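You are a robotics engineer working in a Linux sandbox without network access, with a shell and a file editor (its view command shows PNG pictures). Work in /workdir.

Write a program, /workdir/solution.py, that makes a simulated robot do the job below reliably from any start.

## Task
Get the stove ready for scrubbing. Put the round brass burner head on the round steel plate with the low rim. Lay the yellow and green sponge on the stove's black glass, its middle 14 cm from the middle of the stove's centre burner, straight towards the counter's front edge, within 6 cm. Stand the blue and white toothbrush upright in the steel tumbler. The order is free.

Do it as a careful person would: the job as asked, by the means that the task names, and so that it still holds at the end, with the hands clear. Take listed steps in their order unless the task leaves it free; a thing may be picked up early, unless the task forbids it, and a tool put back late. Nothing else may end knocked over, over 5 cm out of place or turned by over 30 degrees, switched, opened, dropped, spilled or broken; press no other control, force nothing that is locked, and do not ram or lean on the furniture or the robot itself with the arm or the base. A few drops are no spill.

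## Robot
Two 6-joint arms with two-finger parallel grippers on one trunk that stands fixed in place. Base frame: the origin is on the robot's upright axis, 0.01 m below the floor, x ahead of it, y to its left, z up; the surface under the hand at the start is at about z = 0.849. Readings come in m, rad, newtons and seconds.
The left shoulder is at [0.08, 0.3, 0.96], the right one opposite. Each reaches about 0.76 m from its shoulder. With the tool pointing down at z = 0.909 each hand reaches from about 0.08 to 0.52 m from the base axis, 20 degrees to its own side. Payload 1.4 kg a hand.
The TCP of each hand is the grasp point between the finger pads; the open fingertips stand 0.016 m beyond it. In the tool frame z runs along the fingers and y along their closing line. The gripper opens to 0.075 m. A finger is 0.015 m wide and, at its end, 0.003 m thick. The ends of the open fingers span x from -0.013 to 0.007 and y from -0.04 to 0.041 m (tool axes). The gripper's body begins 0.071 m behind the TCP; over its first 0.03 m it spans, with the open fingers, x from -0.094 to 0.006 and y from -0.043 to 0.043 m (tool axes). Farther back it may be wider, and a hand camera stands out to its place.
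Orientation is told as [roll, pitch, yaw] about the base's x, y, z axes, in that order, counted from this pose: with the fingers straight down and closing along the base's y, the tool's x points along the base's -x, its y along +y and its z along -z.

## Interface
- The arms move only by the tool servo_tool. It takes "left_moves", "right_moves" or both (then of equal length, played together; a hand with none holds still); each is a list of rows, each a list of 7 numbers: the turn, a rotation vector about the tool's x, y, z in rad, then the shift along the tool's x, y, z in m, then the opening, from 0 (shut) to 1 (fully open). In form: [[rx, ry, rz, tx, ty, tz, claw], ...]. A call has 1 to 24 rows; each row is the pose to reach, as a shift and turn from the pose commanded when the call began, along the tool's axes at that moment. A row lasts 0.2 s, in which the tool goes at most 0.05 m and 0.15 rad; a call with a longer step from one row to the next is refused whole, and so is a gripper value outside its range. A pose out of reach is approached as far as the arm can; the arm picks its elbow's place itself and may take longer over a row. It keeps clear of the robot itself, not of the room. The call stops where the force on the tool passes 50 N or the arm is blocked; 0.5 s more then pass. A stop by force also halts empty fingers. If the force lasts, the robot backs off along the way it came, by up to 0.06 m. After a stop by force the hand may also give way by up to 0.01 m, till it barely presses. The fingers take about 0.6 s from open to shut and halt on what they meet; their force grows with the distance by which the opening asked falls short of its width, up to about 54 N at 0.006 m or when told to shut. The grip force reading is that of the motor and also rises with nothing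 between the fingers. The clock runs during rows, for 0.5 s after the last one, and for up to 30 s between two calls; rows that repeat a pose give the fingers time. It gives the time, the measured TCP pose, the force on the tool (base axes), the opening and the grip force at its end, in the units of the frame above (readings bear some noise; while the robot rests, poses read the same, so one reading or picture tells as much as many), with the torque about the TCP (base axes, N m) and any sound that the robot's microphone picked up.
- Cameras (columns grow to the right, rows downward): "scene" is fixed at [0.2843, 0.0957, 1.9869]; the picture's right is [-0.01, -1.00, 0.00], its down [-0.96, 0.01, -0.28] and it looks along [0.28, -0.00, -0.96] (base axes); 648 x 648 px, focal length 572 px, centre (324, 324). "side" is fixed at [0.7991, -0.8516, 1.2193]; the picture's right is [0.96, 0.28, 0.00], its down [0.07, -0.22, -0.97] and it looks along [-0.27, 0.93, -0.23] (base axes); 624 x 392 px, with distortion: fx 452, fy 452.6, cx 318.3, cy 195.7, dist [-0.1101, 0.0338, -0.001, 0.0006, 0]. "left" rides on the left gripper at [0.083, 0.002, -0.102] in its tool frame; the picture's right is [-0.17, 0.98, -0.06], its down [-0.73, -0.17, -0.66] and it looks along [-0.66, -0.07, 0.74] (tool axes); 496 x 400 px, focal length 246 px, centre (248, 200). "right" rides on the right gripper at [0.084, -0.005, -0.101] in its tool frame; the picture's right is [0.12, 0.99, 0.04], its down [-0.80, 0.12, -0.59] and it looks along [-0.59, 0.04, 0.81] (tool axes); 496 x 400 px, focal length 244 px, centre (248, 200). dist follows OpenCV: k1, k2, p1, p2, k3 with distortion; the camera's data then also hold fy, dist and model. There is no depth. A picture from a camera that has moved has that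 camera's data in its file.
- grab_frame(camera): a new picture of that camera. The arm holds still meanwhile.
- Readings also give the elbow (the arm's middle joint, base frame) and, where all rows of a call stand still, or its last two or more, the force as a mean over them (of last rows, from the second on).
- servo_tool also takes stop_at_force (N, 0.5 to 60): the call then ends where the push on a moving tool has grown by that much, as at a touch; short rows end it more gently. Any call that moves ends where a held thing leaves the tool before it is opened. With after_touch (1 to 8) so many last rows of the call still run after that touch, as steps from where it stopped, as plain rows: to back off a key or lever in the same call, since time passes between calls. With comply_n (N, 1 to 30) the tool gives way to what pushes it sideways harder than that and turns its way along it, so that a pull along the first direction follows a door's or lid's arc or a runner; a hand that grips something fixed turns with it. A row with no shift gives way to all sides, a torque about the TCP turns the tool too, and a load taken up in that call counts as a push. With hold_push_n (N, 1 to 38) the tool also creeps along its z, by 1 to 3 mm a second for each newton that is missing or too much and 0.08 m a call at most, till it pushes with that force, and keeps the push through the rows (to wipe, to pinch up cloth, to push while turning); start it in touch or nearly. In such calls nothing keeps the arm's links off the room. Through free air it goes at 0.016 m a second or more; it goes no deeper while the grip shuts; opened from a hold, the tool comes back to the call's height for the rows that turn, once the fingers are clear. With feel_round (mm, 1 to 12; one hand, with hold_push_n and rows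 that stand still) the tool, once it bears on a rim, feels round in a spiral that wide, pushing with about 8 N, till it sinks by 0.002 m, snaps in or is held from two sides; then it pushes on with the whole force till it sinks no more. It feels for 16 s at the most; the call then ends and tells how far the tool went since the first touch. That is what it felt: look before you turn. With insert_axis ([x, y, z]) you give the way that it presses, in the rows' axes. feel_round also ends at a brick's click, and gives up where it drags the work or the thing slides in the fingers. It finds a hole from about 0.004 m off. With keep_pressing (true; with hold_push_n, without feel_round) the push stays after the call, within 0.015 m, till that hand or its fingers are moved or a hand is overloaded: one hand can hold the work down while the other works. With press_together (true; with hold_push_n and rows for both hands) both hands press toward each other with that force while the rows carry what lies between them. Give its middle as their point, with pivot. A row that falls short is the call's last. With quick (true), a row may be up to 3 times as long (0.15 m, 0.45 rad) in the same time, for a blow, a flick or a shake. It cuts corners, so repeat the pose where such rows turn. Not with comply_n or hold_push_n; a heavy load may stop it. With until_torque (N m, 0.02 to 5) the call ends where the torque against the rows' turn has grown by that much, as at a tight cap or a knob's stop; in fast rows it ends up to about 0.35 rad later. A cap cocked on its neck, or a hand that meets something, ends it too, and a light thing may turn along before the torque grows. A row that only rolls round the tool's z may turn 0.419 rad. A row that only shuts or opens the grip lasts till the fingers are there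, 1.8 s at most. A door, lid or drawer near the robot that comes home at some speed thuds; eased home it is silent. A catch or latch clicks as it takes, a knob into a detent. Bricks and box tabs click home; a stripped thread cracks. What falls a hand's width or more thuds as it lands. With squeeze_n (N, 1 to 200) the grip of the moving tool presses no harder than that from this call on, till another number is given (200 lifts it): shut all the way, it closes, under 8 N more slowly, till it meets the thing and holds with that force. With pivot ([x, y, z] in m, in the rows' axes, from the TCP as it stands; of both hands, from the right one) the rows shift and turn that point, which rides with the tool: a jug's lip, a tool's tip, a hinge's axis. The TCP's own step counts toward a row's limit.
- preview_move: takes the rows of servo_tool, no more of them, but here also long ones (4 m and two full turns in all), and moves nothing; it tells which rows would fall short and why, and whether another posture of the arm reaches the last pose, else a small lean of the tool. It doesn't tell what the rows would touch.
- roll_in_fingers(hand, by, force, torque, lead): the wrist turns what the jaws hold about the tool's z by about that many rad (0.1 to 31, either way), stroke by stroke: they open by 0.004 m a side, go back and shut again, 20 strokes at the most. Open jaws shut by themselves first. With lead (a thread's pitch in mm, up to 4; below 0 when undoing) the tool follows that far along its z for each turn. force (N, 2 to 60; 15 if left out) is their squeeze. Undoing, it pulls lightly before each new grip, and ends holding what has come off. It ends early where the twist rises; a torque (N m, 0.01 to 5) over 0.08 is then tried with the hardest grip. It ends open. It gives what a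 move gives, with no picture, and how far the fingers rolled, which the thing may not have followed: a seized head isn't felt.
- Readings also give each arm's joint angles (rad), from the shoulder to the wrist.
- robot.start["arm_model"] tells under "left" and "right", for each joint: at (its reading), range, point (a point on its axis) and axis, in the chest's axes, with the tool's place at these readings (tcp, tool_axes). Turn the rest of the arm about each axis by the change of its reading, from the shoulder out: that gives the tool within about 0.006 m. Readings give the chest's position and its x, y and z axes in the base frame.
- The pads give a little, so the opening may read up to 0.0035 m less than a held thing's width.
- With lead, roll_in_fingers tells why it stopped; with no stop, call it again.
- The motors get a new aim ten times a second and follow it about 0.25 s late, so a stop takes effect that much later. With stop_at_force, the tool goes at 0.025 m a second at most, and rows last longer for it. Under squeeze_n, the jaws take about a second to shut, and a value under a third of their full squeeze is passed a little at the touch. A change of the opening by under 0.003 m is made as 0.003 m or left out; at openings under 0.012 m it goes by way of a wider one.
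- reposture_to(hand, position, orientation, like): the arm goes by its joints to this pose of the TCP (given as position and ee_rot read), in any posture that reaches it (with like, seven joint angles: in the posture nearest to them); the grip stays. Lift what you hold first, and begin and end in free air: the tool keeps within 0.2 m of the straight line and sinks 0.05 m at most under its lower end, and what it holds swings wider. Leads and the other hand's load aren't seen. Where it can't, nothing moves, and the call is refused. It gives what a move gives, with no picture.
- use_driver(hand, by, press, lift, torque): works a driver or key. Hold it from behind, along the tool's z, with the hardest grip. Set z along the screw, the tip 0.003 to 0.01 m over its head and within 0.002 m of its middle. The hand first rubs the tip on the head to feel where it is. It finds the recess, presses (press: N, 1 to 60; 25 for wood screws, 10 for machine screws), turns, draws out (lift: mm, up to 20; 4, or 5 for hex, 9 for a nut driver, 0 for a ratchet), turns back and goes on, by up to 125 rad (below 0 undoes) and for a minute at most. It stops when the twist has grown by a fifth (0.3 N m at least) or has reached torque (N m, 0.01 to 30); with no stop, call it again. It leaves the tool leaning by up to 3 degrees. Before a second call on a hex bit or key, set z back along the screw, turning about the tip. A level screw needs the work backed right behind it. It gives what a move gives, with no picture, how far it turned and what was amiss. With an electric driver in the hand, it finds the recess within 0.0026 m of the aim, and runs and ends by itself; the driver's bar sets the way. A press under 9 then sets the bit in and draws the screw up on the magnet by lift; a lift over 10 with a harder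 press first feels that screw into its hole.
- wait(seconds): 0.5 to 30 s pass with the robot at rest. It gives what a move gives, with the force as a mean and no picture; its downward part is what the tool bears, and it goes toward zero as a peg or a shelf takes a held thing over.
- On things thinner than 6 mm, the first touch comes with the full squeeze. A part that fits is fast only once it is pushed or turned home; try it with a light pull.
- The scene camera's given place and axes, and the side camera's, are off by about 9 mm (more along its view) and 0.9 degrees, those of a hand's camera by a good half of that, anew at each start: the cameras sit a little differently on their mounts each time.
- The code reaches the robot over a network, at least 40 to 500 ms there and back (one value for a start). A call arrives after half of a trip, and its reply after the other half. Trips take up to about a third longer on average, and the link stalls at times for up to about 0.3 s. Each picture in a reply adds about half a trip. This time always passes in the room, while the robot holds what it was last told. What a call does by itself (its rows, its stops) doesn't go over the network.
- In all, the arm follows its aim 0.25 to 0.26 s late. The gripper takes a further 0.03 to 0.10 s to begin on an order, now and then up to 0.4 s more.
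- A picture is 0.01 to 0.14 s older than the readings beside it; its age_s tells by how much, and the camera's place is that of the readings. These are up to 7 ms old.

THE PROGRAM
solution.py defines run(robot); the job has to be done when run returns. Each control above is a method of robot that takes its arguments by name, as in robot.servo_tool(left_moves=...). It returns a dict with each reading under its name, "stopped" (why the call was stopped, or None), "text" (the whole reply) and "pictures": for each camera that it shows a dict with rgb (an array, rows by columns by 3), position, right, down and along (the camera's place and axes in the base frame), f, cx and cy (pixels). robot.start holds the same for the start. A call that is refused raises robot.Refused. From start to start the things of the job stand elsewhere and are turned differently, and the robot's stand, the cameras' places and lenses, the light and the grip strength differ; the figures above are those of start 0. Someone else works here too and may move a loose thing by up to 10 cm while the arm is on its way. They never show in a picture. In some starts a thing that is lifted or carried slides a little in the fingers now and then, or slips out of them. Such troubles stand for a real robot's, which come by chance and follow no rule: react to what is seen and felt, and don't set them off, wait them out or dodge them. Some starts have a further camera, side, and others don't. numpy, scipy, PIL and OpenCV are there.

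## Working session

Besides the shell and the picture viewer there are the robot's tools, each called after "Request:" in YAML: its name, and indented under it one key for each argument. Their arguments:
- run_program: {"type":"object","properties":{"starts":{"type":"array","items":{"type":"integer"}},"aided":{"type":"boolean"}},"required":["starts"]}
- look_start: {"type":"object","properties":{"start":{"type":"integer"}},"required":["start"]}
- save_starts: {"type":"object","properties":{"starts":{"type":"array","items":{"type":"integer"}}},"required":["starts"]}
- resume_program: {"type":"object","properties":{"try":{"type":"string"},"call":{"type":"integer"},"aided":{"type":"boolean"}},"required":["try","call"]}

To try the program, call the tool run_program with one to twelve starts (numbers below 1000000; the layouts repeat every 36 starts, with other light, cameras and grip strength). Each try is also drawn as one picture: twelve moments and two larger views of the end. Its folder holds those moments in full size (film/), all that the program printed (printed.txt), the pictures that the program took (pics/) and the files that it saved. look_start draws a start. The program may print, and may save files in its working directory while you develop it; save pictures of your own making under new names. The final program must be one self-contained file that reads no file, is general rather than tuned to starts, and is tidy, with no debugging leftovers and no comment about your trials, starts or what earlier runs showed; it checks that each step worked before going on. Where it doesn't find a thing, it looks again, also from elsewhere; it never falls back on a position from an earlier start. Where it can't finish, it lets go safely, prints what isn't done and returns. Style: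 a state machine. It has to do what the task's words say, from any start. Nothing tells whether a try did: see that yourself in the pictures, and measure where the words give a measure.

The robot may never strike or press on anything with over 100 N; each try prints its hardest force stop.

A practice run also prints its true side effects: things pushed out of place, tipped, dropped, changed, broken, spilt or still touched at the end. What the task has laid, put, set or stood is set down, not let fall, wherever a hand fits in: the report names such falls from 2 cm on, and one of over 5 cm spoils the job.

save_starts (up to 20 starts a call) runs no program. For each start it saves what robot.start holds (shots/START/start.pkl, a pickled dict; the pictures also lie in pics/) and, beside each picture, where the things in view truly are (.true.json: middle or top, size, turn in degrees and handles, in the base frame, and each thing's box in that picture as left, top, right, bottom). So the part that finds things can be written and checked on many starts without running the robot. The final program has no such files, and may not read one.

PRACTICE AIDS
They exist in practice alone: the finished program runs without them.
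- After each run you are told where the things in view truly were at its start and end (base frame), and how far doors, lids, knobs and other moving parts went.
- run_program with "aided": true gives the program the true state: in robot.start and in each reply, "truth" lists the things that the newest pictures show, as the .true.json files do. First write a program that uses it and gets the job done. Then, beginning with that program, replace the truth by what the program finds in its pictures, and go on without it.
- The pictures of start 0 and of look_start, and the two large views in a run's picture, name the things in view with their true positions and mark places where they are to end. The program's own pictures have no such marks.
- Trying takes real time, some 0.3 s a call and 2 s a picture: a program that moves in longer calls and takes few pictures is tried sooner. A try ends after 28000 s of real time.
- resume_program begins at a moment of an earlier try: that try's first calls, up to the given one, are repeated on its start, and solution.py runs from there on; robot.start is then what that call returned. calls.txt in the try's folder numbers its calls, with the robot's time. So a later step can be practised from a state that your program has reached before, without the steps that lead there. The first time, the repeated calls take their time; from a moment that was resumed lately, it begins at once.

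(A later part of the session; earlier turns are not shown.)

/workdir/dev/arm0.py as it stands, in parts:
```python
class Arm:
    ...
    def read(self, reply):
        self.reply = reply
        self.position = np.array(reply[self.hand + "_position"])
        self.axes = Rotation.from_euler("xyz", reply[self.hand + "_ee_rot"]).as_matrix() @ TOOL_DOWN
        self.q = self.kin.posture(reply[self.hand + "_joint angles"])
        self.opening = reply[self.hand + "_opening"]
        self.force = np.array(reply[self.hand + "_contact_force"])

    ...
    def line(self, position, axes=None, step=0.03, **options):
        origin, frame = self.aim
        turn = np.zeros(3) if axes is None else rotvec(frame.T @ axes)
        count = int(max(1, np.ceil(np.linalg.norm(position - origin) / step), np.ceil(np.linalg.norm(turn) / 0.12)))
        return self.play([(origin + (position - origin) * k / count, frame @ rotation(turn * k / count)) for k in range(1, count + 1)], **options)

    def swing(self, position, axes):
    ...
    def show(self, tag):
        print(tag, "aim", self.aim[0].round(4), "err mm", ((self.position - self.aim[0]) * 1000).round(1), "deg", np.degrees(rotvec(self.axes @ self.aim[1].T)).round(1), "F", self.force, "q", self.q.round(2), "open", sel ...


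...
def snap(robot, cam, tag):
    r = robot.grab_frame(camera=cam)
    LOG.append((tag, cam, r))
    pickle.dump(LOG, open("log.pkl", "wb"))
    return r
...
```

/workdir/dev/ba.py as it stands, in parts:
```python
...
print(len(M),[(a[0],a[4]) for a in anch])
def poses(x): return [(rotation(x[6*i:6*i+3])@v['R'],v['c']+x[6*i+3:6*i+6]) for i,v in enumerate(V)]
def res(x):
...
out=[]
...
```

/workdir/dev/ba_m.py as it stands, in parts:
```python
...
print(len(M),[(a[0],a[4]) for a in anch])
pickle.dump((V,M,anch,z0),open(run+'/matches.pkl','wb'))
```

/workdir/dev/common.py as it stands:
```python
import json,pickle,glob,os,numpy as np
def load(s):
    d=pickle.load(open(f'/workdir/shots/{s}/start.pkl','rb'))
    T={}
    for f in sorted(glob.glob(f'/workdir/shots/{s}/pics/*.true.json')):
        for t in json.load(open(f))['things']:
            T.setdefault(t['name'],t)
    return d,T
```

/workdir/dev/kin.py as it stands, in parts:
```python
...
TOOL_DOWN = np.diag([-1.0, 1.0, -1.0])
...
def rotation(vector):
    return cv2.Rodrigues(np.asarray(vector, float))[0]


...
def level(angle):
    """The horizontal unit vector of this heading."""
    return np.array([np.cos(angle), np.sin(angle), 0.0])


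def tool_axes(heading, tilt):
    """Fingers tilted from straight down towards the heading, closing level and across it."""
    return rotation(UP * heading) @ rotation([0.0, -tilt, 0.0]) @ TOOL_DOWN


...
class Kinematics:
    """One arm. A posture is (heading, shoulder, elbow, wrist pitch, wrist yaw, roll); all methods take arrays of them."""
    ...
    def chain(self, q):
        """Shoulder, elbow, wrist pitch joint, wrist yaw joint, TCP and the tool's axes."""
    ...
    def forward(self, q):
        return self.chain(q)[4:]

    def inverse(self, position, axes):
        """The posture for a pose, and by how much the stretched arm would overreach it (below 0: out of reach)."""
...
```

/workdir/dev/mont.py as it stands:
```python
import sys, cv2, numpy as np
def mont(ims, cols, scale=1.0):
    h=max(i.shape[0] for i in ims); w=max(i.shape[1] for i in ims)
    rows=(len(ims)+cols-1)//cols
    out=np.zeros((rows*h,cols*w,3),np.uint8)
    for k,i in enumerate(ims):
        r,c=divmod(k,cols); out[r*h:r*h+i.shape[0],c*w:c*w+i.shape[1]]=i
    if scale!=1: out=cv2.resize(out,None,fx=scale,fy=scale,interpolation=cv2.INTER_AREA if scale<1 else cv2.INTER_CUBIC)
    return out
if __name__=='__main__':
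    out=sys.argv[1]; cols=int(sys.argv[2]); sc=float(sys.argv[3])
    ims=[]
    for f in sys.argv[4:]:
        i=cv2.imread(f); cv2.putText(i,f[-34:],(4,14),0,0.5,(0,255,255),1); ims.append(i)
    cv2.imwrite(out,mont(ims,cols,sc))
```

```bash
cd /workdir/dev
python3 - <<'E'
s=open('ba.py').read()
s=s[:s.index("def poses(x)")]+"pickle.dump((V,M,anch,z0),open(run+'/matches.pkl','wb'))\n"
open('ba_m.py','w').write(s)
E
python3 ba_m.py ../runs/004_start0 0 >/dev/null; python3 ba_m.py ../runs/004_start12 12 > /dev/null
cat > fit.py <<'E'
import sys,pickle,cv2,numpy as np
from common import *
from kin import *
np.set_printoptions(precision=1,suppress=True,linewidth=200)
def hit(R,c,n,z):
    w=n@R.T; return c+w*((z-c[2])/w[:,2])[:,None]
for s in (0,12):
  V,M,anch,z0=pickle.load(open(f'../runs/004_start{s}/matches.pkl','rb')); d,T=load(s)
  for hand in ('left','right'):
   kin=Kinematics(d,hand)
   for flex in (1e-6,0.02):
    sig=np.r_[[.03]*6,[.008]*3,[.004]*3,.01,[flex]*3]
    def poses(x):
        P={}
        for i,v in enumerate(V):
            if v['cam']!=hand: continue
            p,ax,q,aim=v['st']; q=kin.inverse(p,ax)[0]
            sh,el,wr,hub,tcp,_=kin.chain(q); r=lambda a,b:(a-b)@level(q[0]); g=hub+.05*ax[:,2]
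            tq=np.array([0,(r(el,sh)*1.2+r(wr,sh)*.6+r(g,sh))/1,(r(wr,el)*.6+r(g,el))/.5,r(g,wr)/.15,0,0])
            p2,a2=kin.forward(q+x[:6]+tq*np.r_[0,x[13:16],0,0])
            P[i]=(a2@rotation(x[6:9])@ax.T@v['R'],p2+a2@(ax.T@(v['c']-p)+x[9:12]),p2-p)
        return P
    def res(x):
        P=poses(x); out=[]
        for i,j,na,nb in M:
            if i in P and j in P:
                q=(hit(*P[i][:2],na,0.84+x[12])-P[j][1])@P[j][0]; out.append(((q[:,:2]/q[:,2:]-nb[:,:2])*250).ravel()/10)
        return np.concatenate(out+[x/sig])
    x=np.zeros(16)
    for it in range(8):
        r0=res(x); J=np.array([(res(x+1e-6*e)-r0)/1e-6 for e in np.eye(len(x))]).T
        w=1/(1+(r0/(.2 if it>2 else 2))**2); w[-16:]=1
        x-=np.linalg.solve((J*w[:,None]).T@J,(J*w[:,None]).T@r0)
    P=poses(x)
    print(s,hand,'med px %.2f'%(10*np.median(np.abs(res(x)))),'dq',np.degrees(x[:6]),'mount',np.degrees(x[6:9]),x[9:12]*1000,'h err %.1f'%((0.84+x[12]-z0)*1000),'flex',np.degrees(x[13:]),'tcp',np.mean([p[2] for p in P.values()],0)*1000)
    o=[]
    for i,n,z,pt,_ in anch:
        if i in P:
            m=cv2.moments((hit(*P[i][:2],n,z-z0+.84+x[12])[:,:2]-pt).astype(np.float32)*1000); o.append(np.array([m['m10'],m['m01']])/m['m00'])
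    print('     ',*o)
E
python3 fit.py
```

```text
0 left med px 0.47 dq [ 0.  -0.3  0.8 -0.5  0.   1.4] mount [-0.1 -0.2  0.1] [-0.  -1.9 -5.6] h err -2.4 flex [0. 0. 0.] tcp [-0.7  1.  -1.7]
      [-3.7  1.6] [-1.5  2.7] [-3.3  3.9]
0 left med px 0.47 dq [-0.  -0.7  0.6 -0.4  0.   1.4] mount [-0.1 -0.2  0.1] [-0.3 -1.9 -4.5] h err -2.3 flex [0.4 0.3 0.1] tcp [-1.7  1.2 -1. ]
      [-4.8  1.8] [-2.5  2.9] [-4.5  4. ]
0 right med px 0.55 dq [ 0.  -0.6  1.2  1.5  2.5 -1.9] mount [ 0.2 -0.1 -0.1] [  7.3  -1.8 -10.3] h err 0.8 flex [0. 0. 0.] tcp [ -9.1 -10.4  -1.5]
      [-7.9 -9.5] [ -7.8 -10.6] [-8.  -8.9] [-6.7 -9.4] [ -5.2 -10.3] [-4.5 -7. ] [ -6.1 -11.8]
0 right med px 0.55 dq [ 0.  -0.9  1.3  1.5  2.4 -1.9] mount [ 0.2 -0.1 -0.1] [ 7.1 -1.7 -8.1] h err -0.9 flex [ 0.3 -0.   0.4] tcp [ -9.7 -10.4  -1.4]
      [-8.4 -9.5] [ -8.3 -10.6] [-8.5 -9. ] [-7.2 -9.3] [ -5.7 -10.2] [-4.8 -7. ] [ -6.6 -11.7]
12 left med px 0.47 dq [-0.   0.4  0.3 -0.2 -1.9 -1.9] mount [-0.2 -0.1 -0.1] [-0.8 -0.5 -3.7] h err -0.7 flex [0. 0. 0.] tcp [ 1.3  4.3 -3.3]
      [-6.   1.1] [-4.   4.2] [-4.4  2.7] [-4.5  4.7]
12 left med px 0.47 dq [-0.  -0.4  0.5 -0.2 -1.9 -1.9] mount [-0.2 -0.1 -0.1] [-1.5 -0.3 -1.5] h err -1.6 flex [0.7 0.1 0.5] tcp [-0.4  4.5 -3.1]
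      [-8.  1.] [-6.   4.1] [-6.3  2.8] [-6.5  4.6]
12 right med px 0.61 dq [ 0.  -0.1  0.  -0.9  0.2 -2. ] mount [-0.   0.2 -0.2] [ 2.1  2.4 -1.9] h err -0.7 flex [ 0. -0. -0.] tcp [ 4.1 -1.   0.5]
      [ 3.8 -2. ] [ 3.4 -2.3]
12 right med px 0.59 dq [ 0.  -0.3  0.2 -0.5  0.3 -2. ] mount [-0.   0.2 -0.2] [ 1.6  2.5 -5.8] h err 5.3 flex [ 0.2 -0.4 -0.6] tcp [ 3.5 -1.3  2.1]
      [ 2.5 -2.7] [ 2.4 -2.6]
```

```bash
cd /workdir/dev
cat > exp3.py <<'E'


def ok(kin, p, ax, m=0.05):
    q, spare = kin.inverse(p, ax)
    return spare > 0.008 and (q > kin.LOW + m).all() and (q < kin.HIGH - m).all()


def run(robot):
    arms = Arm(robot, "left"), Arm(robot, "right")
    rng = np.random.default_rng(1)
    for A in arms:
        p = np.array([*A.aim[0][:2], 1.07])
        for tilt in np.arange(0, 1.2, 0.05):
            ax = rotation(-tilt * level(A.q[0] + np.pi / 2)) @ A.aim[1]
            if ok(A.kin, p, ax, 0.1): break
        A.line(p, ax); A.show("lift")
    for A in arms:
        p, ax = A.kin.base + [0.4, 0, 0.17], tool_axes(0, 1.0)
        A.swing(p, ax); A.show("wall")
        r = robot.reposture_to(hand=A.hand, position=p.tolist(), orientation=Rotation.from_matrix(ax @ TOOL_DOWN).as_euler("xyz").tolist(), like=A.reply[A.hand + "_joint angles"])
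        A.read(r); A.show("reposture"); print(r["t"], [k for k in r if k not in robot.start])
        snap(robot, A.hand, "wall")
        A.claw = 0.3; A.line(p); snap(robot, A.hand, "wall_part"); A.show("part"); A.claw = 1.0
        for base in (A.kin.inverse(p, ax)[0], A.kin.inverse(A.kin.base + [0.68, 0, 0.17], tool_axes(0, 1.5))[0]):
            for d in (0.06, 0.0, -0.06, 0.0, 0.005, 0.01, 0.0, -0.01, -0.02):
                A.swing(*A.kin.forward(base + d))
                print(d, ((A.kin.inverse(A.position, A.axes)[0] - base - d) * 1000).round(0), ((A.q - base - d) * 1000).round(0), ((A.position - A.aim[0]) * 1000).round(1), A.force)
        A.swing(p, ax)
E
cat kin.py arm0.py exp3.py > ../solution.py
```

```text
(no output)
```

Request:
run_program:
  starts: [12,16]
  aided: true

```text
start 12: the program ran to its end; ended at 63 s after 50 calls; force stops 0; side effects: none; picture: runs/005_start12/film.png
truly, at the start (base frame, m): small burner head middle [0.758, 0.257, 0.955], turned -105.0 degrees; steel plate middle [0.467, 0.12, 0.856], turned 169.0 degrees; sponge middle [0.451, 0.316, 0.859]; gas stove middle [0.908, 0.217, 0.9], turned -105.0 degrees; old toothbrush middle [0.45, -0.131, 0.851], turned 153.0 degrees; steel tumbler middle [0.418, -0.284, 0.889], turned 149.0 degrees; top stove unit pan drawer middle [0.558, 0.126, 0.723], slid to 0.0 (shut 0.0, open 0.475); pan support middle [0.783, -0.297, 0.869], turned -89.0 degrees; medium burner knob middle [0.679, 0.208, 0.903], turned to 0.0 degrees (shut 0.0, open 170.0); small burner knob middle [0.696, 0.272, 0.903], turned to 0.0 degrees (shut 0.0, open 170.0); pan support middle [0.577, -0.606, 0.869], turned -77.0 degrees; large burner knob middle [0.714, 0.336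, 0.903], turned to 0.0 degrees (shut 0.0, open 170.0); pan support middle [0.824, -0.527, 0.869], turned -73.0 degrees; medium burner drip tray middle [0.765, 0.003, 0.941], turned -105.0 degrees
truly, at the end (base frame, m): small burner head middle [0.758, 0.257, 0.955], turned -105.0 degrees; steel plate middle [0.467, 0.12, 0.856], turned 169.0 degrees; sponge middle [0.451, 0.316, 0.859]; gas stove middle [0.908, 0.217, 0.9], turned -105.0 degrees; old toothbrush middle [0.45, -0.131, 0.851], turned 153.0 degrees; steel tumbler middle [0.418, -0.284, 0.889], turned 149.0 degrees; medium burner knob middle [0.679, 0.208, 0.903], turned to 0.0 degrees (shut 0.0, open 170.0); small burner knob middle [0.696, 0.272, 0.903], turned to 0.0 degrees (shut 0.0, open 170.0); large burner knob middle [0.714, 0.336, 0.903], turned to 0.0 degrees (shut 0.0, open 170.0); pan support middle [0.783, -0.297, 0.869], turned -89.0 degrees; pan support middle [0.577, -0.606, 0.869], turned -77.0 degrees
truly, parts that move: top stove unit pan drawer slides from 0 (shut) to 475 (open) mm: 0 at the start, 0 to 0 on the way, 0 at the end; medium burner knob turns from 0 (shut) to 170 (open) degrees: 0 at the start, 0 to 0 on the way, 0 at the end; small burner knob turns from 0 (shut) to 170 (open) degrees: 0 at the start, 0 to 0 on the way, 0 at the end; large burner knob turns from 0 (shut) to 170 (open) degrees: 0 at the start, 0 to 0 on the way, 0 at the end; hood light switch turns from -8 (shut) to 8 (open) degrees: -8 at the start, -8 to -8 on the way, -8 at the end; hood filter flap turns from 0 (shut) to 70 (open) degrees: 0.2 at the start, 0.2 to 0.2 on the way, 0.2 at the end
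] [-2.  -2.3 11.9] [ 1.6 -0.7  2.5]
0.0 [ 1. -5.  3.  6.  5.  2.] [ 2. -6.  4.  6.  4.  2.] [-1.3  0.2 -0. ] [0.5 0.8 0.4]
-0.01 [ 5.  5.  4. 10.  8.  8.] [ 5.  6.  5. 10. 10.  8.] [ 0.3  2.5 -8. ] [-9.9  0.8 -4.9]
-0.02 [ 4. 15.  2.  9.  5.  5.] [ 4. 14.  1.  8.  4.  4.] [  2.4   2.4 -12.5] [-6.8  0.7 -4. ]
wall aim [ 0.4601 -0.3     1.1299] err mm [1.  0.6 0. ] deg [-0.2  0.4  0.2] F [ 4.2 -0.6  4.5] q [ 0.   -0.14  1.64  0.64  0.   -0.  ] open 0.0749
reposture aim [ 0.4601 -0.3     1.1299] err mm [ 0.5 -0.5 -2. ] deg [-0.1  0.5  0.1] F [4.3 1.  4.7] q [-0.   -0.14  1.65  0.64 -0.   -0.  ] open 0.0749
36.3 []
part aim [ 0.4601 -0.3     1.1299] err mm [ 0.6 -0.2 -2. ] deg [-0.1  0.5  0.1] F [ 2.2 -0.4  2.4] q [ 0.   -0.14  1.65  0.64  0.   -0.  ] open 0.0227
0.06 [ -9.  -8. -10.  -5. -14.  -9.] [ -9.  -8.  -9.  -7. -13.  -9.] [ 1.5 -1.4  7.4] [3.  0.  4.2]
0.0 [ 1.  6. 11.  9. -3.  5.] [ 0.  7.  9. 10. -2.  5.] [-1.5  1.  -8.4] [-1.4  0.5 -4.3]
-0.06 [ 1.  6.  5. 11.  1. -0.] [ 1.  6.  6. 10.  2.  1.] [-0.3  0.1 -6.8] [2.7 1.  2.2]
0.0 [ -4.  -7.  -1. -16.  -3.  -3.] [ -5.  -7.  -1. -16.  -5.  -3.] [ 1.5 -1.3  6.3] [-2.3 -0.8 -0.6]
0.005 [-6. -6. -1. -8. -7. -9.] [-5. -5. -3. -7. -7. -8.] [ 0.5 -1.4  4.2] [-1.8 -1.6 -0.7]
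0.01 [ -1.  -7.  -2. -11.   1.  -6.] [ -1.  -7.  -2. -11.   0.  -7.] [ 0.8 -0.7  5.4] [ 1.4 -1.   2.5]
0.0 [5. 4. 6. 0. 7. 3.] [ 3.  3.  8. -1.  5.  3.] [-0.   0.9 -4. ] [-1.1  0.6 -2.4]
-0.01 [ 2.  8. 12.  1.  3. -1.] [ 1.  8. 12. -1.  3.  0.] [ 0.2  0.3 -8.3] [-1.1  1.1 -3.9]
-0.02 [ 5. 10.  7.  6.  7.  5.] [ 4. 11.  8.  4.  6.  4.] [ 0.4  1.2 -7.5] [-1.1  1.4 -3.7]
0.06 [ -5. -12.  14.  11.  -8.  -6.] [ -6. -13.  15.  10.  -8.  -6.] [-3.5 -2.8 -1.3] [-9.3 -0.6 -1.5]
0.0 [ 4. 17.  5. 14.  7.  4.] [ 5. 15.  7. 11.  9.  5.] [  1.6   1.7 -16.9] [-7.5 -0.7 -4.1]
-0.06 [ 4. 17.  4.  8.  7.  4.] [ 4. 14.  6.  6.  6.  4.] [  4.2   1.1 -14.7] [11.1  0.4  3.5]
0.0 [ -7. -18.   5. -13.  -7.  -5.] [ -7. -20.   4. -12.  -7.  -5.] [-2.6 -3.9 12.7] [-12.4   0.8  -3.9]
0.005 [ -7. -20.   1.  -6. -11.  -7.] [ -7. -19.   1.  -6. -10.  -7.] [-3.1 -3.2 14. ] [-3.9  0.   1.2]
0.01 [ -3. -12.  -2.  -5.  -1.  -9.] [ -3. -12.  -3.  -4.   0.  -8.] [-1.5 -2.1 10. ] [-5.8  0.2 -0.2]
0.0 [ 3. -1.  6.  4.  9.  1.] [ 3. -2.  6.  6.  9.  2.] [-0.7  0.5 -3.1] [-11.6  -0.4  -4.6]
-0.01 [ 6.  7. 15.  5.  6.  5.] [ 7.  8. 16.  3.  6.  5.] [  0.7   3.4 -13.1] [ 0.7  1.5 -0.3]
-0.02 [ 2. 14. 16.  9.  3.  7.] [ 3. 14. 13. 12.  4.  6.] [  2.    1.1 -19.4] [ 3.6  0.9 -0.3]

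start 16: the program ran to its end; ended at 67 s after 50 calls; force stops 0; side effects: none; picture: runs/005_start16/film.png
truly, at the start (base frame, m): small burner head middle [0.751, 0.15, 0.944], turned -82.0 degrees; steel plate middle [0.419, -0.061, 0.845], turned -152.0 degrees; sponge middle [0.487, 0.195, 0.848]; gas stove middle [0.904, 0.173, 0.889], turned -82.0 degrees; old toothbrush middle [0.377, -0.386, 0.84], turned -64.0 degrees; steel tumbler middle [0.485, -0.428, 0.878], turned -108.0 degrees; large burner knob middle [0.679, 0.205, 0.892], turned to 0.0 degrees (shut 0.0, open 170.0); small burner knob middle [0.688, 0.139, 0.892], turned to 0.0 degrees (shut 0.0, open 170.0); top stove unit pan drawer middle [0.554, 0.01, 0.712], slid to 0.0 (shut 0.0, open 0.475); medium burner knob middle [0.697, 0.074, 0.892], turned to 0.0 degrees (shut 0.0, open 170.0); large burner drip tray middle [0.791, 0.4, 0.93], turned -82.0 degrees; pan support middle [0.838, -0.376, 0.858], turned -80.0 degrees
truly, at the end (base frame, m): small burner head middle [0.751, 0.15, 0.944], turned -82.0 degrees; steel plate middle [0.419, -0.061, 0.845], turned -152.0 degrees; sponge middle [0.487, 0.195, 0.848]; gas stove middle [0.904, 0.173, 0.889], turned -82.0 degrees; old toothbrush middle [0.377, -0.386, 0.84], turned -64.0 degrees; steel tumbler middle [0.485, -0.428, 0.878], turned -108.0 degrees; large burner knob middle [0.679, 0.205, 0.892], turned to 0.0 degrees (shut 0.0, open 170.0); small burner knob middle [0.688, 0.139, 0.892], turned to 0.0 degrees (shut 0.0, open 170.0); large burner drip tray middle [0.791, 0.4, 0.93], turned -82.0 degrees; medium burner knob middle [0.697, 0.074, 0.892], turned to 0.0 degrees (shut 0.0, open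 170.0)
truly, parts that move: large burner knob turns from 0 (shut) to 170 (open) degrees: 0 at the start, 0 to 0 on the way, 0 at the end; small burner knob turns from 0 (shut) to 170 (open) degrees: 0 at the start, 0 to 0 on the way, 0 at the end; top stove unit pan drawer slides from 0 (shut) to 475 (open) mm: 0 at the start, 0 to 0 on the way, 0 at the end; medium burner knob turns from 0 (shut) to 170 (open) degrees: 0 at the start, 0 to 0 on the way, 0 at the end; hood filter flap turns from 0 (shut) to 70 (open) degrees: 0.2 at the start, 0.2 to 0.2 on the way, 0.2 at the end; hood light switch turns from -8 (shut) to 8 (open) degrees: -8 at the start, -8 to -8 on the way, -8 at the end
.   4. -11.  -6.  -7.] [-1.9 -1.8 10.4] [-2.6 -0.1  0.1]
0.0 [ 2. -5. 10. -4. -0.  3.] [ 2. -6. 11. -3. -0.  3.] [-1.   1.4 -0.5] [-7.8  0.6 -3.7]
-0.01 [5. 5. 9. 4. 7. 3.] [ 5.  3. 10.  3.  5.  3.] [ 0.5  2.2 -8.4] [-8.3  0.2 -3.6]
-0.02 [ 3. 12. 12.  5.  9.  6.] [ 4. 11. 12.  5. 10.  6.] [  2.    1.1 -14.9] [ 3.6  1.  -0.6]
wall aim [ 0.46   -0.3     1.1299] err mm [ 0.6  0.6 -3.2] deg [ 0.2  0.7 -0. ] F [ 2.8 -0.2  3.7] q [ 0.   -0.14  1.65  0.64 -0.    0.  ] open 0.0749
reposture aim [ 0.46   -0.3     1.1299] err mm [ 0.7  0.4 -3.2] deg [0.2 0.7 0. ] F [ 1.4 -0.2  1.3] q [ 0.   -0.14  1.65  0.64 -0.    0.  ] open 0.0749
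38.8 []
part aim [ 0.46   -0.3     1.1299] err mm [ 0.8 -0.3 -2.9] deg [0.2 0.7 0. ] F [ 1.1 -0.7  0.6] q [-0.   -0.14  1.65  0.64 -0.    0.  ] open 0.0224
0.06 [ -3.  -3. -12.  -9.  -5.  -5.] [ -2.  -3. -11. -10.  -4.  -4.] [ 3.2 -0.4  7. ] [ 1.5 -1.1  2.8]
0.0 [ 2. 10.  5.  6.  5.  0.] [ 3. 10.  6.  5.  7.  2.] [ 0.2  0.  -6.9] [ 4.9 -0.2  3.5]
-0.06 [ 4.  4. 11.  5.  5.  6.] [ 2.  4. 12.  3.  4.  6.] [-0.   1.  -7.2] [-2.1  1.2 -4.4]
0.0 [ -2.  -0. -13.  -1.  -2.  -3.] [ -2.   0. -12.  -2.   0.  -2.] [ 1.3 -0.6  5.6] [-1.6 -0.5 -2. ]
0.005 [-3. -4. -4. -9. -6. -7.] [-2. -4. -6. -7. -5. -7.] [ 1.1 -0.4  4.9] [ 3.  -1.8  5.1]
0.01 [  0.  -4.  -5. -10.  -0.  -6.] [ -1.  -5.  -4. -11.  -1.  -7.] [ 1.5 -0.2  5.7] [-0.6 -1.8  2.4]
0.0 [4. 5. 4. 0. 5. 2.] [3. 5. 4. 1. 5. 2.] [ 0.4  0.8 -3.5] [-0.8  0.5 -2.4]
-0.01 [2. 9. 9. 7. 1. 5.] [ 1. 10.  9.  6.  1.  5.] [-0.2  0.7 -8.5] [-2.3  1.3 -4.9]
-0.02 [ 6.  8. 10.  6. 11.  5.] [ 6.  6. 14.  4. 11.  6.] [-0.2  0.8 -8.3] [ 0.6  0.3 -0.6]
0.06 [ -8. -22.  29. -10. -11.  -6.] [ -8. -22.  28.  -7. -10.  -6.] [-3.6 -3.7  2.9] [-0.7 -0.3  0.8]
0.0 [ 0. 18. 14. 11.  3.  5.] [ 0. 17. 18.  7.  3.  5.] [  1.7  -0.2 -21.4] [ 2.4  0.5 -1.8]
-0.06 [ 5. 10. 17. 10.  9.  6.] [ 4.  9. 19. 10.  7.  6.] [  2.9   1.7 -17. ] [-1.2  0.8 -2.6]
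0.0 [ -1. -15.  -3. -15.  -4.  -3.] [ -2. -16.  -1. -15.  -5.  -3.] [-1.7 -0.2 14.5] [ 1.2 -0.2  1.5]
0.005 [ -3. -14.   6. -12.  -3.  -4.] [ -3. -14.   4. -10.  -3.  -5.] [-1.9 -1.6  9.3] [-7.6 -1.  -2.8]
0.01 [ -3. -19.   4.  -7.  -4.  -3.] [ -3. -19.   3.  -6.  -5.  -3.] [-2.8 -1.5 12.4] [ 5.1 -0.4  3.7]
0.0 [ 2. -9. 12. -2.  3.  1.] [ 2. -9. 11. -1.  2.  2.] [-1.8  0.5  0.7] [-8.7 -0.1 -3.6]
-0.01 [ 5.  1. 10.  6.  8.  4.] [ 5. -1. 12.  3.  8.  5.] [-0.4  2.1 -6.7] [ 1.2  0.4 -1.1]
-0.02 [ 5. 10. -1.  8. 12.  2.] [ 4.  9. -2. 10. 11.  1.] [ 1.6  1.3 -7.9] [-5.2  1.2 -2.5]
```

```bash
cd /workdir/dev; grep -h -E "^(wall|reposture|lift)" ../runs/005_start16/printed.txt | cut -c1-110; cat > t.py <<'E'
import pickle,cv2,numpy as np
from kin import *
from mont import mont
from common import *
np.set_printoptions(precision=4,suppress=True,linewidth=200)
ims=[]
for s in (12,16):
  d,T=load(s)
  for tag,cam,r in pickle.load(open(f'../runs/005_start{s}/log.pkl','rb')):
    p0=d['pictures'][cam]; ax=Rotation.from_euler('xyz',d[cam+'_ee_rot']).as_matrix()@TOOL_DOWN
    R=ax.T@np.array([p0['right'],p0['down'],p0['along']]).T; c=ax.T@(p0['position']-d[cam+'_position'])
    p=r['pictures'][cam]; im=cv2.resize(p['rgb'][:,:,::-1],None,fx=2,fy=2,interpolation=cv2.INTER_CUBIC)
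    im=(255*(im/255.)**.6).astype(np.uint8)
    o=0.0375 if tag=='wall' else 0.0112
    for sg in (-1,1):
      for X in ([.006,o,.016],[-.008,o,.016],[.006,o,-.03],[.006,o,-.06]):
        q=(np.array(X)*[1,sg,1]-c)@R; uv=(q[:2]/q[2]*p['f']+[p['cx'],p['cy']])*2
        cv2.circle(im,tuple(int(v) for v in uv),2,(0,0,255),-1)
    if tag=='wall' or s==16: ims.append(im[200:700,180:820]); print(s,cam,c,R[:,2])
cv2.imwrite('m1.png',mont(ims,3))
E
python3 t.py
```

```text
lift aim [0.3977 0.3005 1.07  ] err mm [ 0.4  0.9 -7.4] deg [0.1 0.9 0. ] F [ 4.6 -1.5  0.8] q [0.   0.21 1.24
lift aim [ 0.3983 -0.3009  1.07  ] err mm [ 1.6  0.  -6.7] deg [0.3 0.9 0.1] F [-2.9 -0.5 -4. ] q [-0.01  0.22
wall aim [0.46   0.3    1.1299] err mm [ 0.1  1.9 -2.7] deg [ 0.2  0.8 -0.1] F [3.8 0.1 2.6] q [ 0.   -0.14  1
reposture aim [0.46   0.3    1.1299] err mm [ 0.4  0.9 -2.5] deg [ 0.3  0.8 -0.1] F [ 0.5  0.8 -1. ] q [ 0.   
wall aim [ 0.46   -0.3     1.1299] err mm [ 0.6  0.6 -3.2] deg [ 0.2  0.7 -0. ] F [ 2.8 -0.2  3.7] q [ 0.   -0
reposture aim [ 0.46   -0.3     1.1299] err mm [ 0.7  0.4 -3.2] deg [0.2 0.7 0. ] F [ 1.4 -0.2  1.3] q [ 0.   
12 left [ 0.0838  0.0087 -0.1008] [-0.6643 -0.043   0.7461]
12 right [ 0.0823 -0.0095 -0.1006] [-0.5899  0.1072  0.8004]
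16 left [ 0.0878  0.0063 -0.1054] [-0.6743  0.0061  0.7385]
16 left [ 0.0878  0.0063 -0.1054] [-0.6743  0.0061  0.7385]
16 right [ 0.0812 -0.0137 -0.107 ] [-0.6153  0.1017  0.7816]
16 right [ 0.0812 -0.0137 -0.107 ] [-0.6153  0.1017  0.7816]
```

View /workdir/dev/m1.png

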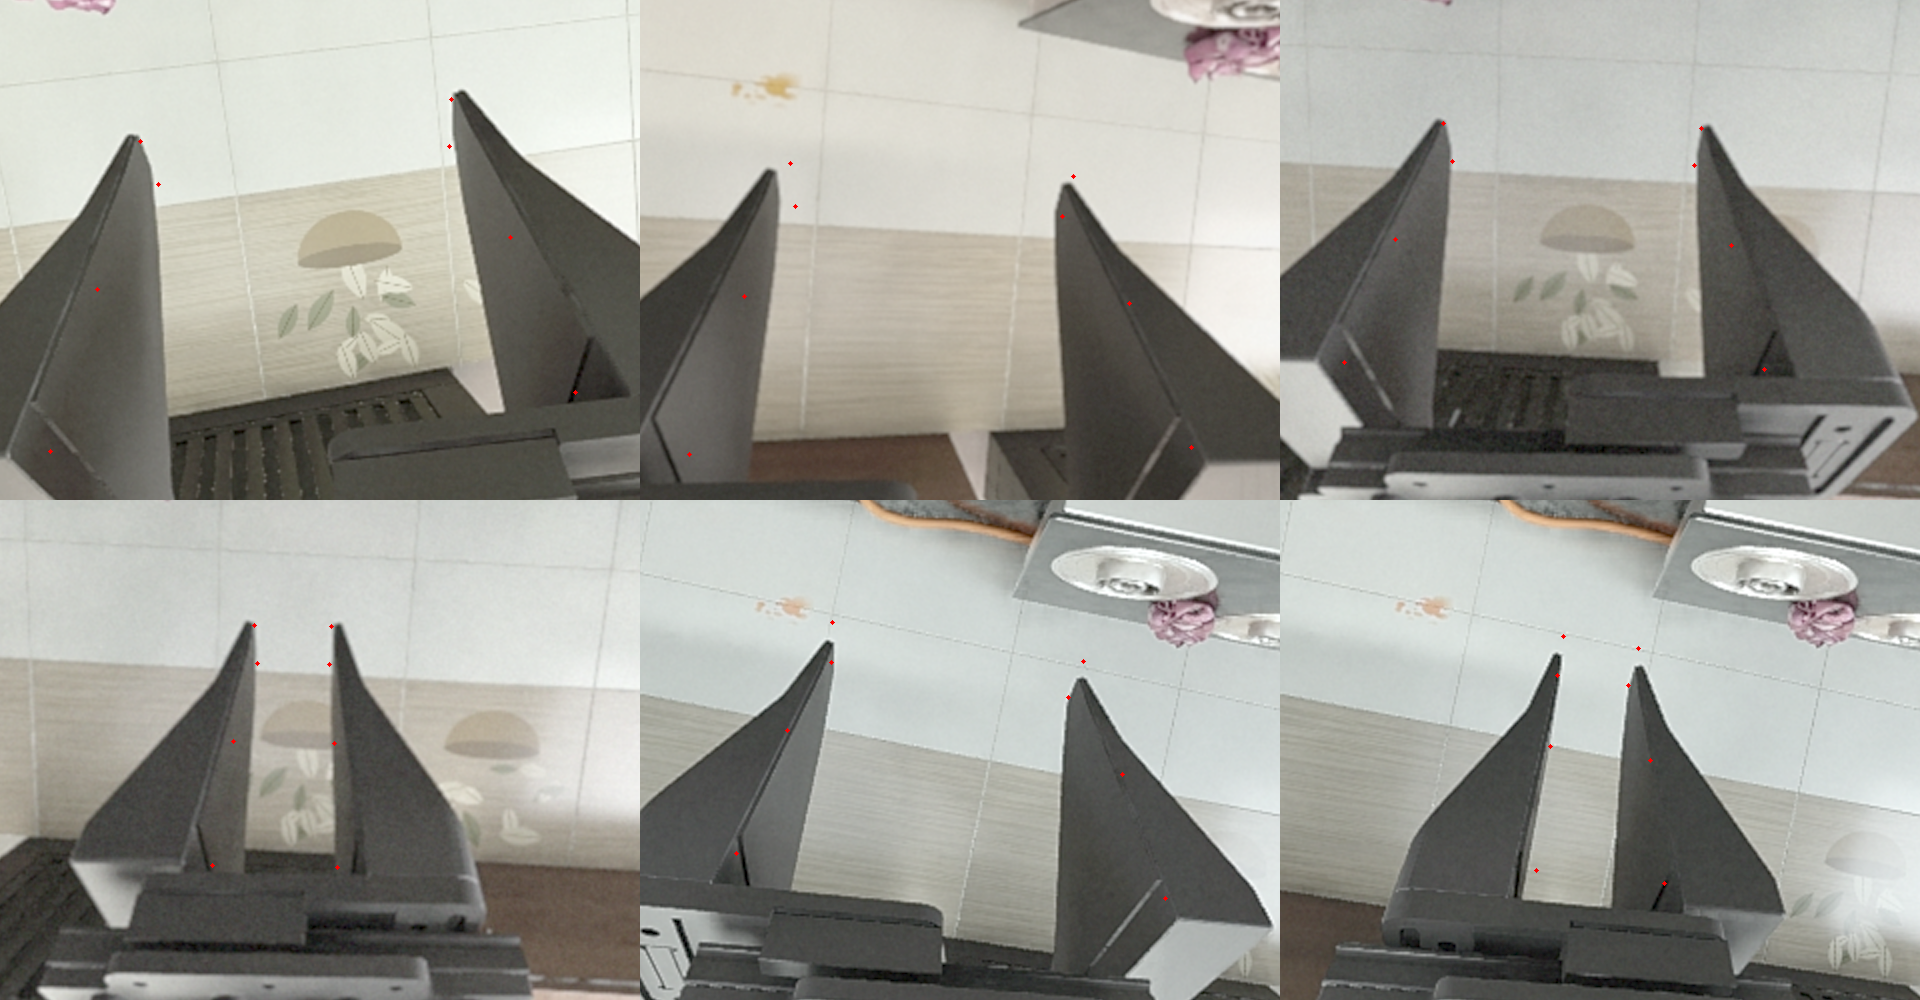

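```bash
cd /workdir/dev; cat > pic.py <<'E'


class Picture:
    """A colour-balanced camera picture with the camera's pose in the base frame."""

    def __init__(self, shot):
        rgb = np.asarray(shot["rgb"], np.float32)
        usable = rgb[(rgb.max(2) < 245) & (rgb.min(2) > 35)]
        cast = np.median(usable / usable.mean(1, keepdims=True), 0) if len(usable) else np.ones(3)
        white = np.clip((rgb.min(2, keepdims=True) - 200) / 40, 0, 1)
        self.rgb = np.minimum(rgb / cast * (1 - white) + rgb.mean(2, keepdims=True) * white, 255).astype(np.float32)
        self.grey = self.rgb.mean(2)
        self.origin = np.array(shot["position"], float)
        self.frame = Rotation.from_matrix(np.array([shot["right"], shot["down"], shot["along"]]).T).as_matrix()
        self.focal = shot["f"]
        self.centre = np.array([shot["cx"], shot["cy"]]) - 0.5

    def project(self, points):
        local = (np.asarray(points) - self.origin) @ self.frame
        return local[..., :2] / np.maximum(local[..., 2:], 1e-4) * self.focal + self.centre

    def local_rays(self, pixels):
        flat = (np.asarray(pixels, float) - self.centre) / self.focal
        return np.concatenate([flat, np.ones(flat.shape[:-1] + (1,))], -1)

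    def on_plane(self, pixels, height):
        rays = self.local_rays(pixels) @ self.frame.T
        return self.origin + rays * (height - self.origin[2]) / np.minimum(rays[..., 2:], -1e-3)

    def inside(self, pixels, border=0):
        return ((pixels >= border) & (pixels < np.array(self.grey.shape[::-1]) - 1 - border)).all(-1)


class TopView:
    """A picture redrawn on a level plane; rows run along the base's y, columns along its x."""

    def __init__(self, picture, height, middle, reach, cell):
        steps = np.arange(-round(reach / cell), round(reach / cell) + 1) * cell
        x, y = np.meshgrid(middle[0] + steps, middle[1] + steps)
        self.cell, self.points = cell, np.stack([x, y, np.full_like(x, height)], -1)
        pixels = np.clip(picture.project(self.points), -1e4, 1e4).astype(np.float32)
        self.valid = picture.inside(pixels)
        self.rgb = cv2.remap(picture.rgb, pixels, None, cv2.INTER_LINEAR, borderMode=cv2.BORDER_REPLICATE)
        self.grey = self.rgb.mean(2)

    def place(self, cells):
        cells = np.asarray(cells, float)
        return self.points[0, 0] + np.concatenate([cells * self.cell, np.zeros(cells.shape[:-1] + (1,))], -1)

    def cells(self, points):
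        return (np.asarray(points) - self.points[0, 0])[..., :2] / self.cell
E
cat > t.py <<'E'
from common import *
from mont import mont
exec(open('kin.py').read()+open('pic.py').read())
A=[];B=[];st={'h':[],'s':[],'b':[]}
for s in range(40):
    d,T=load(s); P=Picture(d['pictures']['scene']); h=T['gas stove']['foot_top_z'][0]
    v=TopView(P,h+.092,T['steel tumbler']['centre'],.08,.001); A.append(v.rgb[:,:,::-1].astype(np.uint8))
    for k,n,z,r,lo,hi in (('h','small burner head',.115,.06,15,75),('s','sponge',.032,.07,85,170),('b','old toothbrush',.006,.1,195,260)):
        v=TopView(P,h+z,T[n]['centre'],r,.002); hsv=cv2.cvtColor(cv2.GaussianBlur(v.rgb,(0,0),.7),cv2.COLOR_RGB2HSV)
        m=(hsv[...,0]>lo)&(hsv[...,0]<hi)&(hsv[...,1]>.25)&(hsv[...,2]>50)
        if m.sum()>60: st[k].append([*np.median(hsv[m],0),m.sum()*4])
np.set_printoptions(precision=2,suppress=True)
for k in st: print(k,len(st[k]),np.percentile(st[k],[0,10,50,90,100],axis=0).T)
cv2.imwrite('m1.png',mont(A,10))
E
python3 t.py
```

```text
h 40 [[  34.77   37.87   40.76   43.55   45.83]
 [   0.38    0.39    0.41    0.46    0.5 ]
 [ 117.51  129.14  154.02  165.48  174.25]
 [2968.   3560.8  3858.   4144.8  4512.  ]]
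s 38 [[ 126.42  129.08  133.91  138.17  142.52]
 [   0.32    0.34    0.36    0.4     0.42]
 [  91.62  111.55  130.47  153.16  169.58]
 [1528.   4025.6  5678.   6138.8  6316.  ]]
b 38 [[ 218.2   219.6   222.26  223.91  227.55]
 [   0.34    0.37    0.42    0.48    0.52]
 [ 127.19  140.38  167.81  206.4   213.27]
 [ 376.    778.8  1270.   1441.2  1588.  ]]
```

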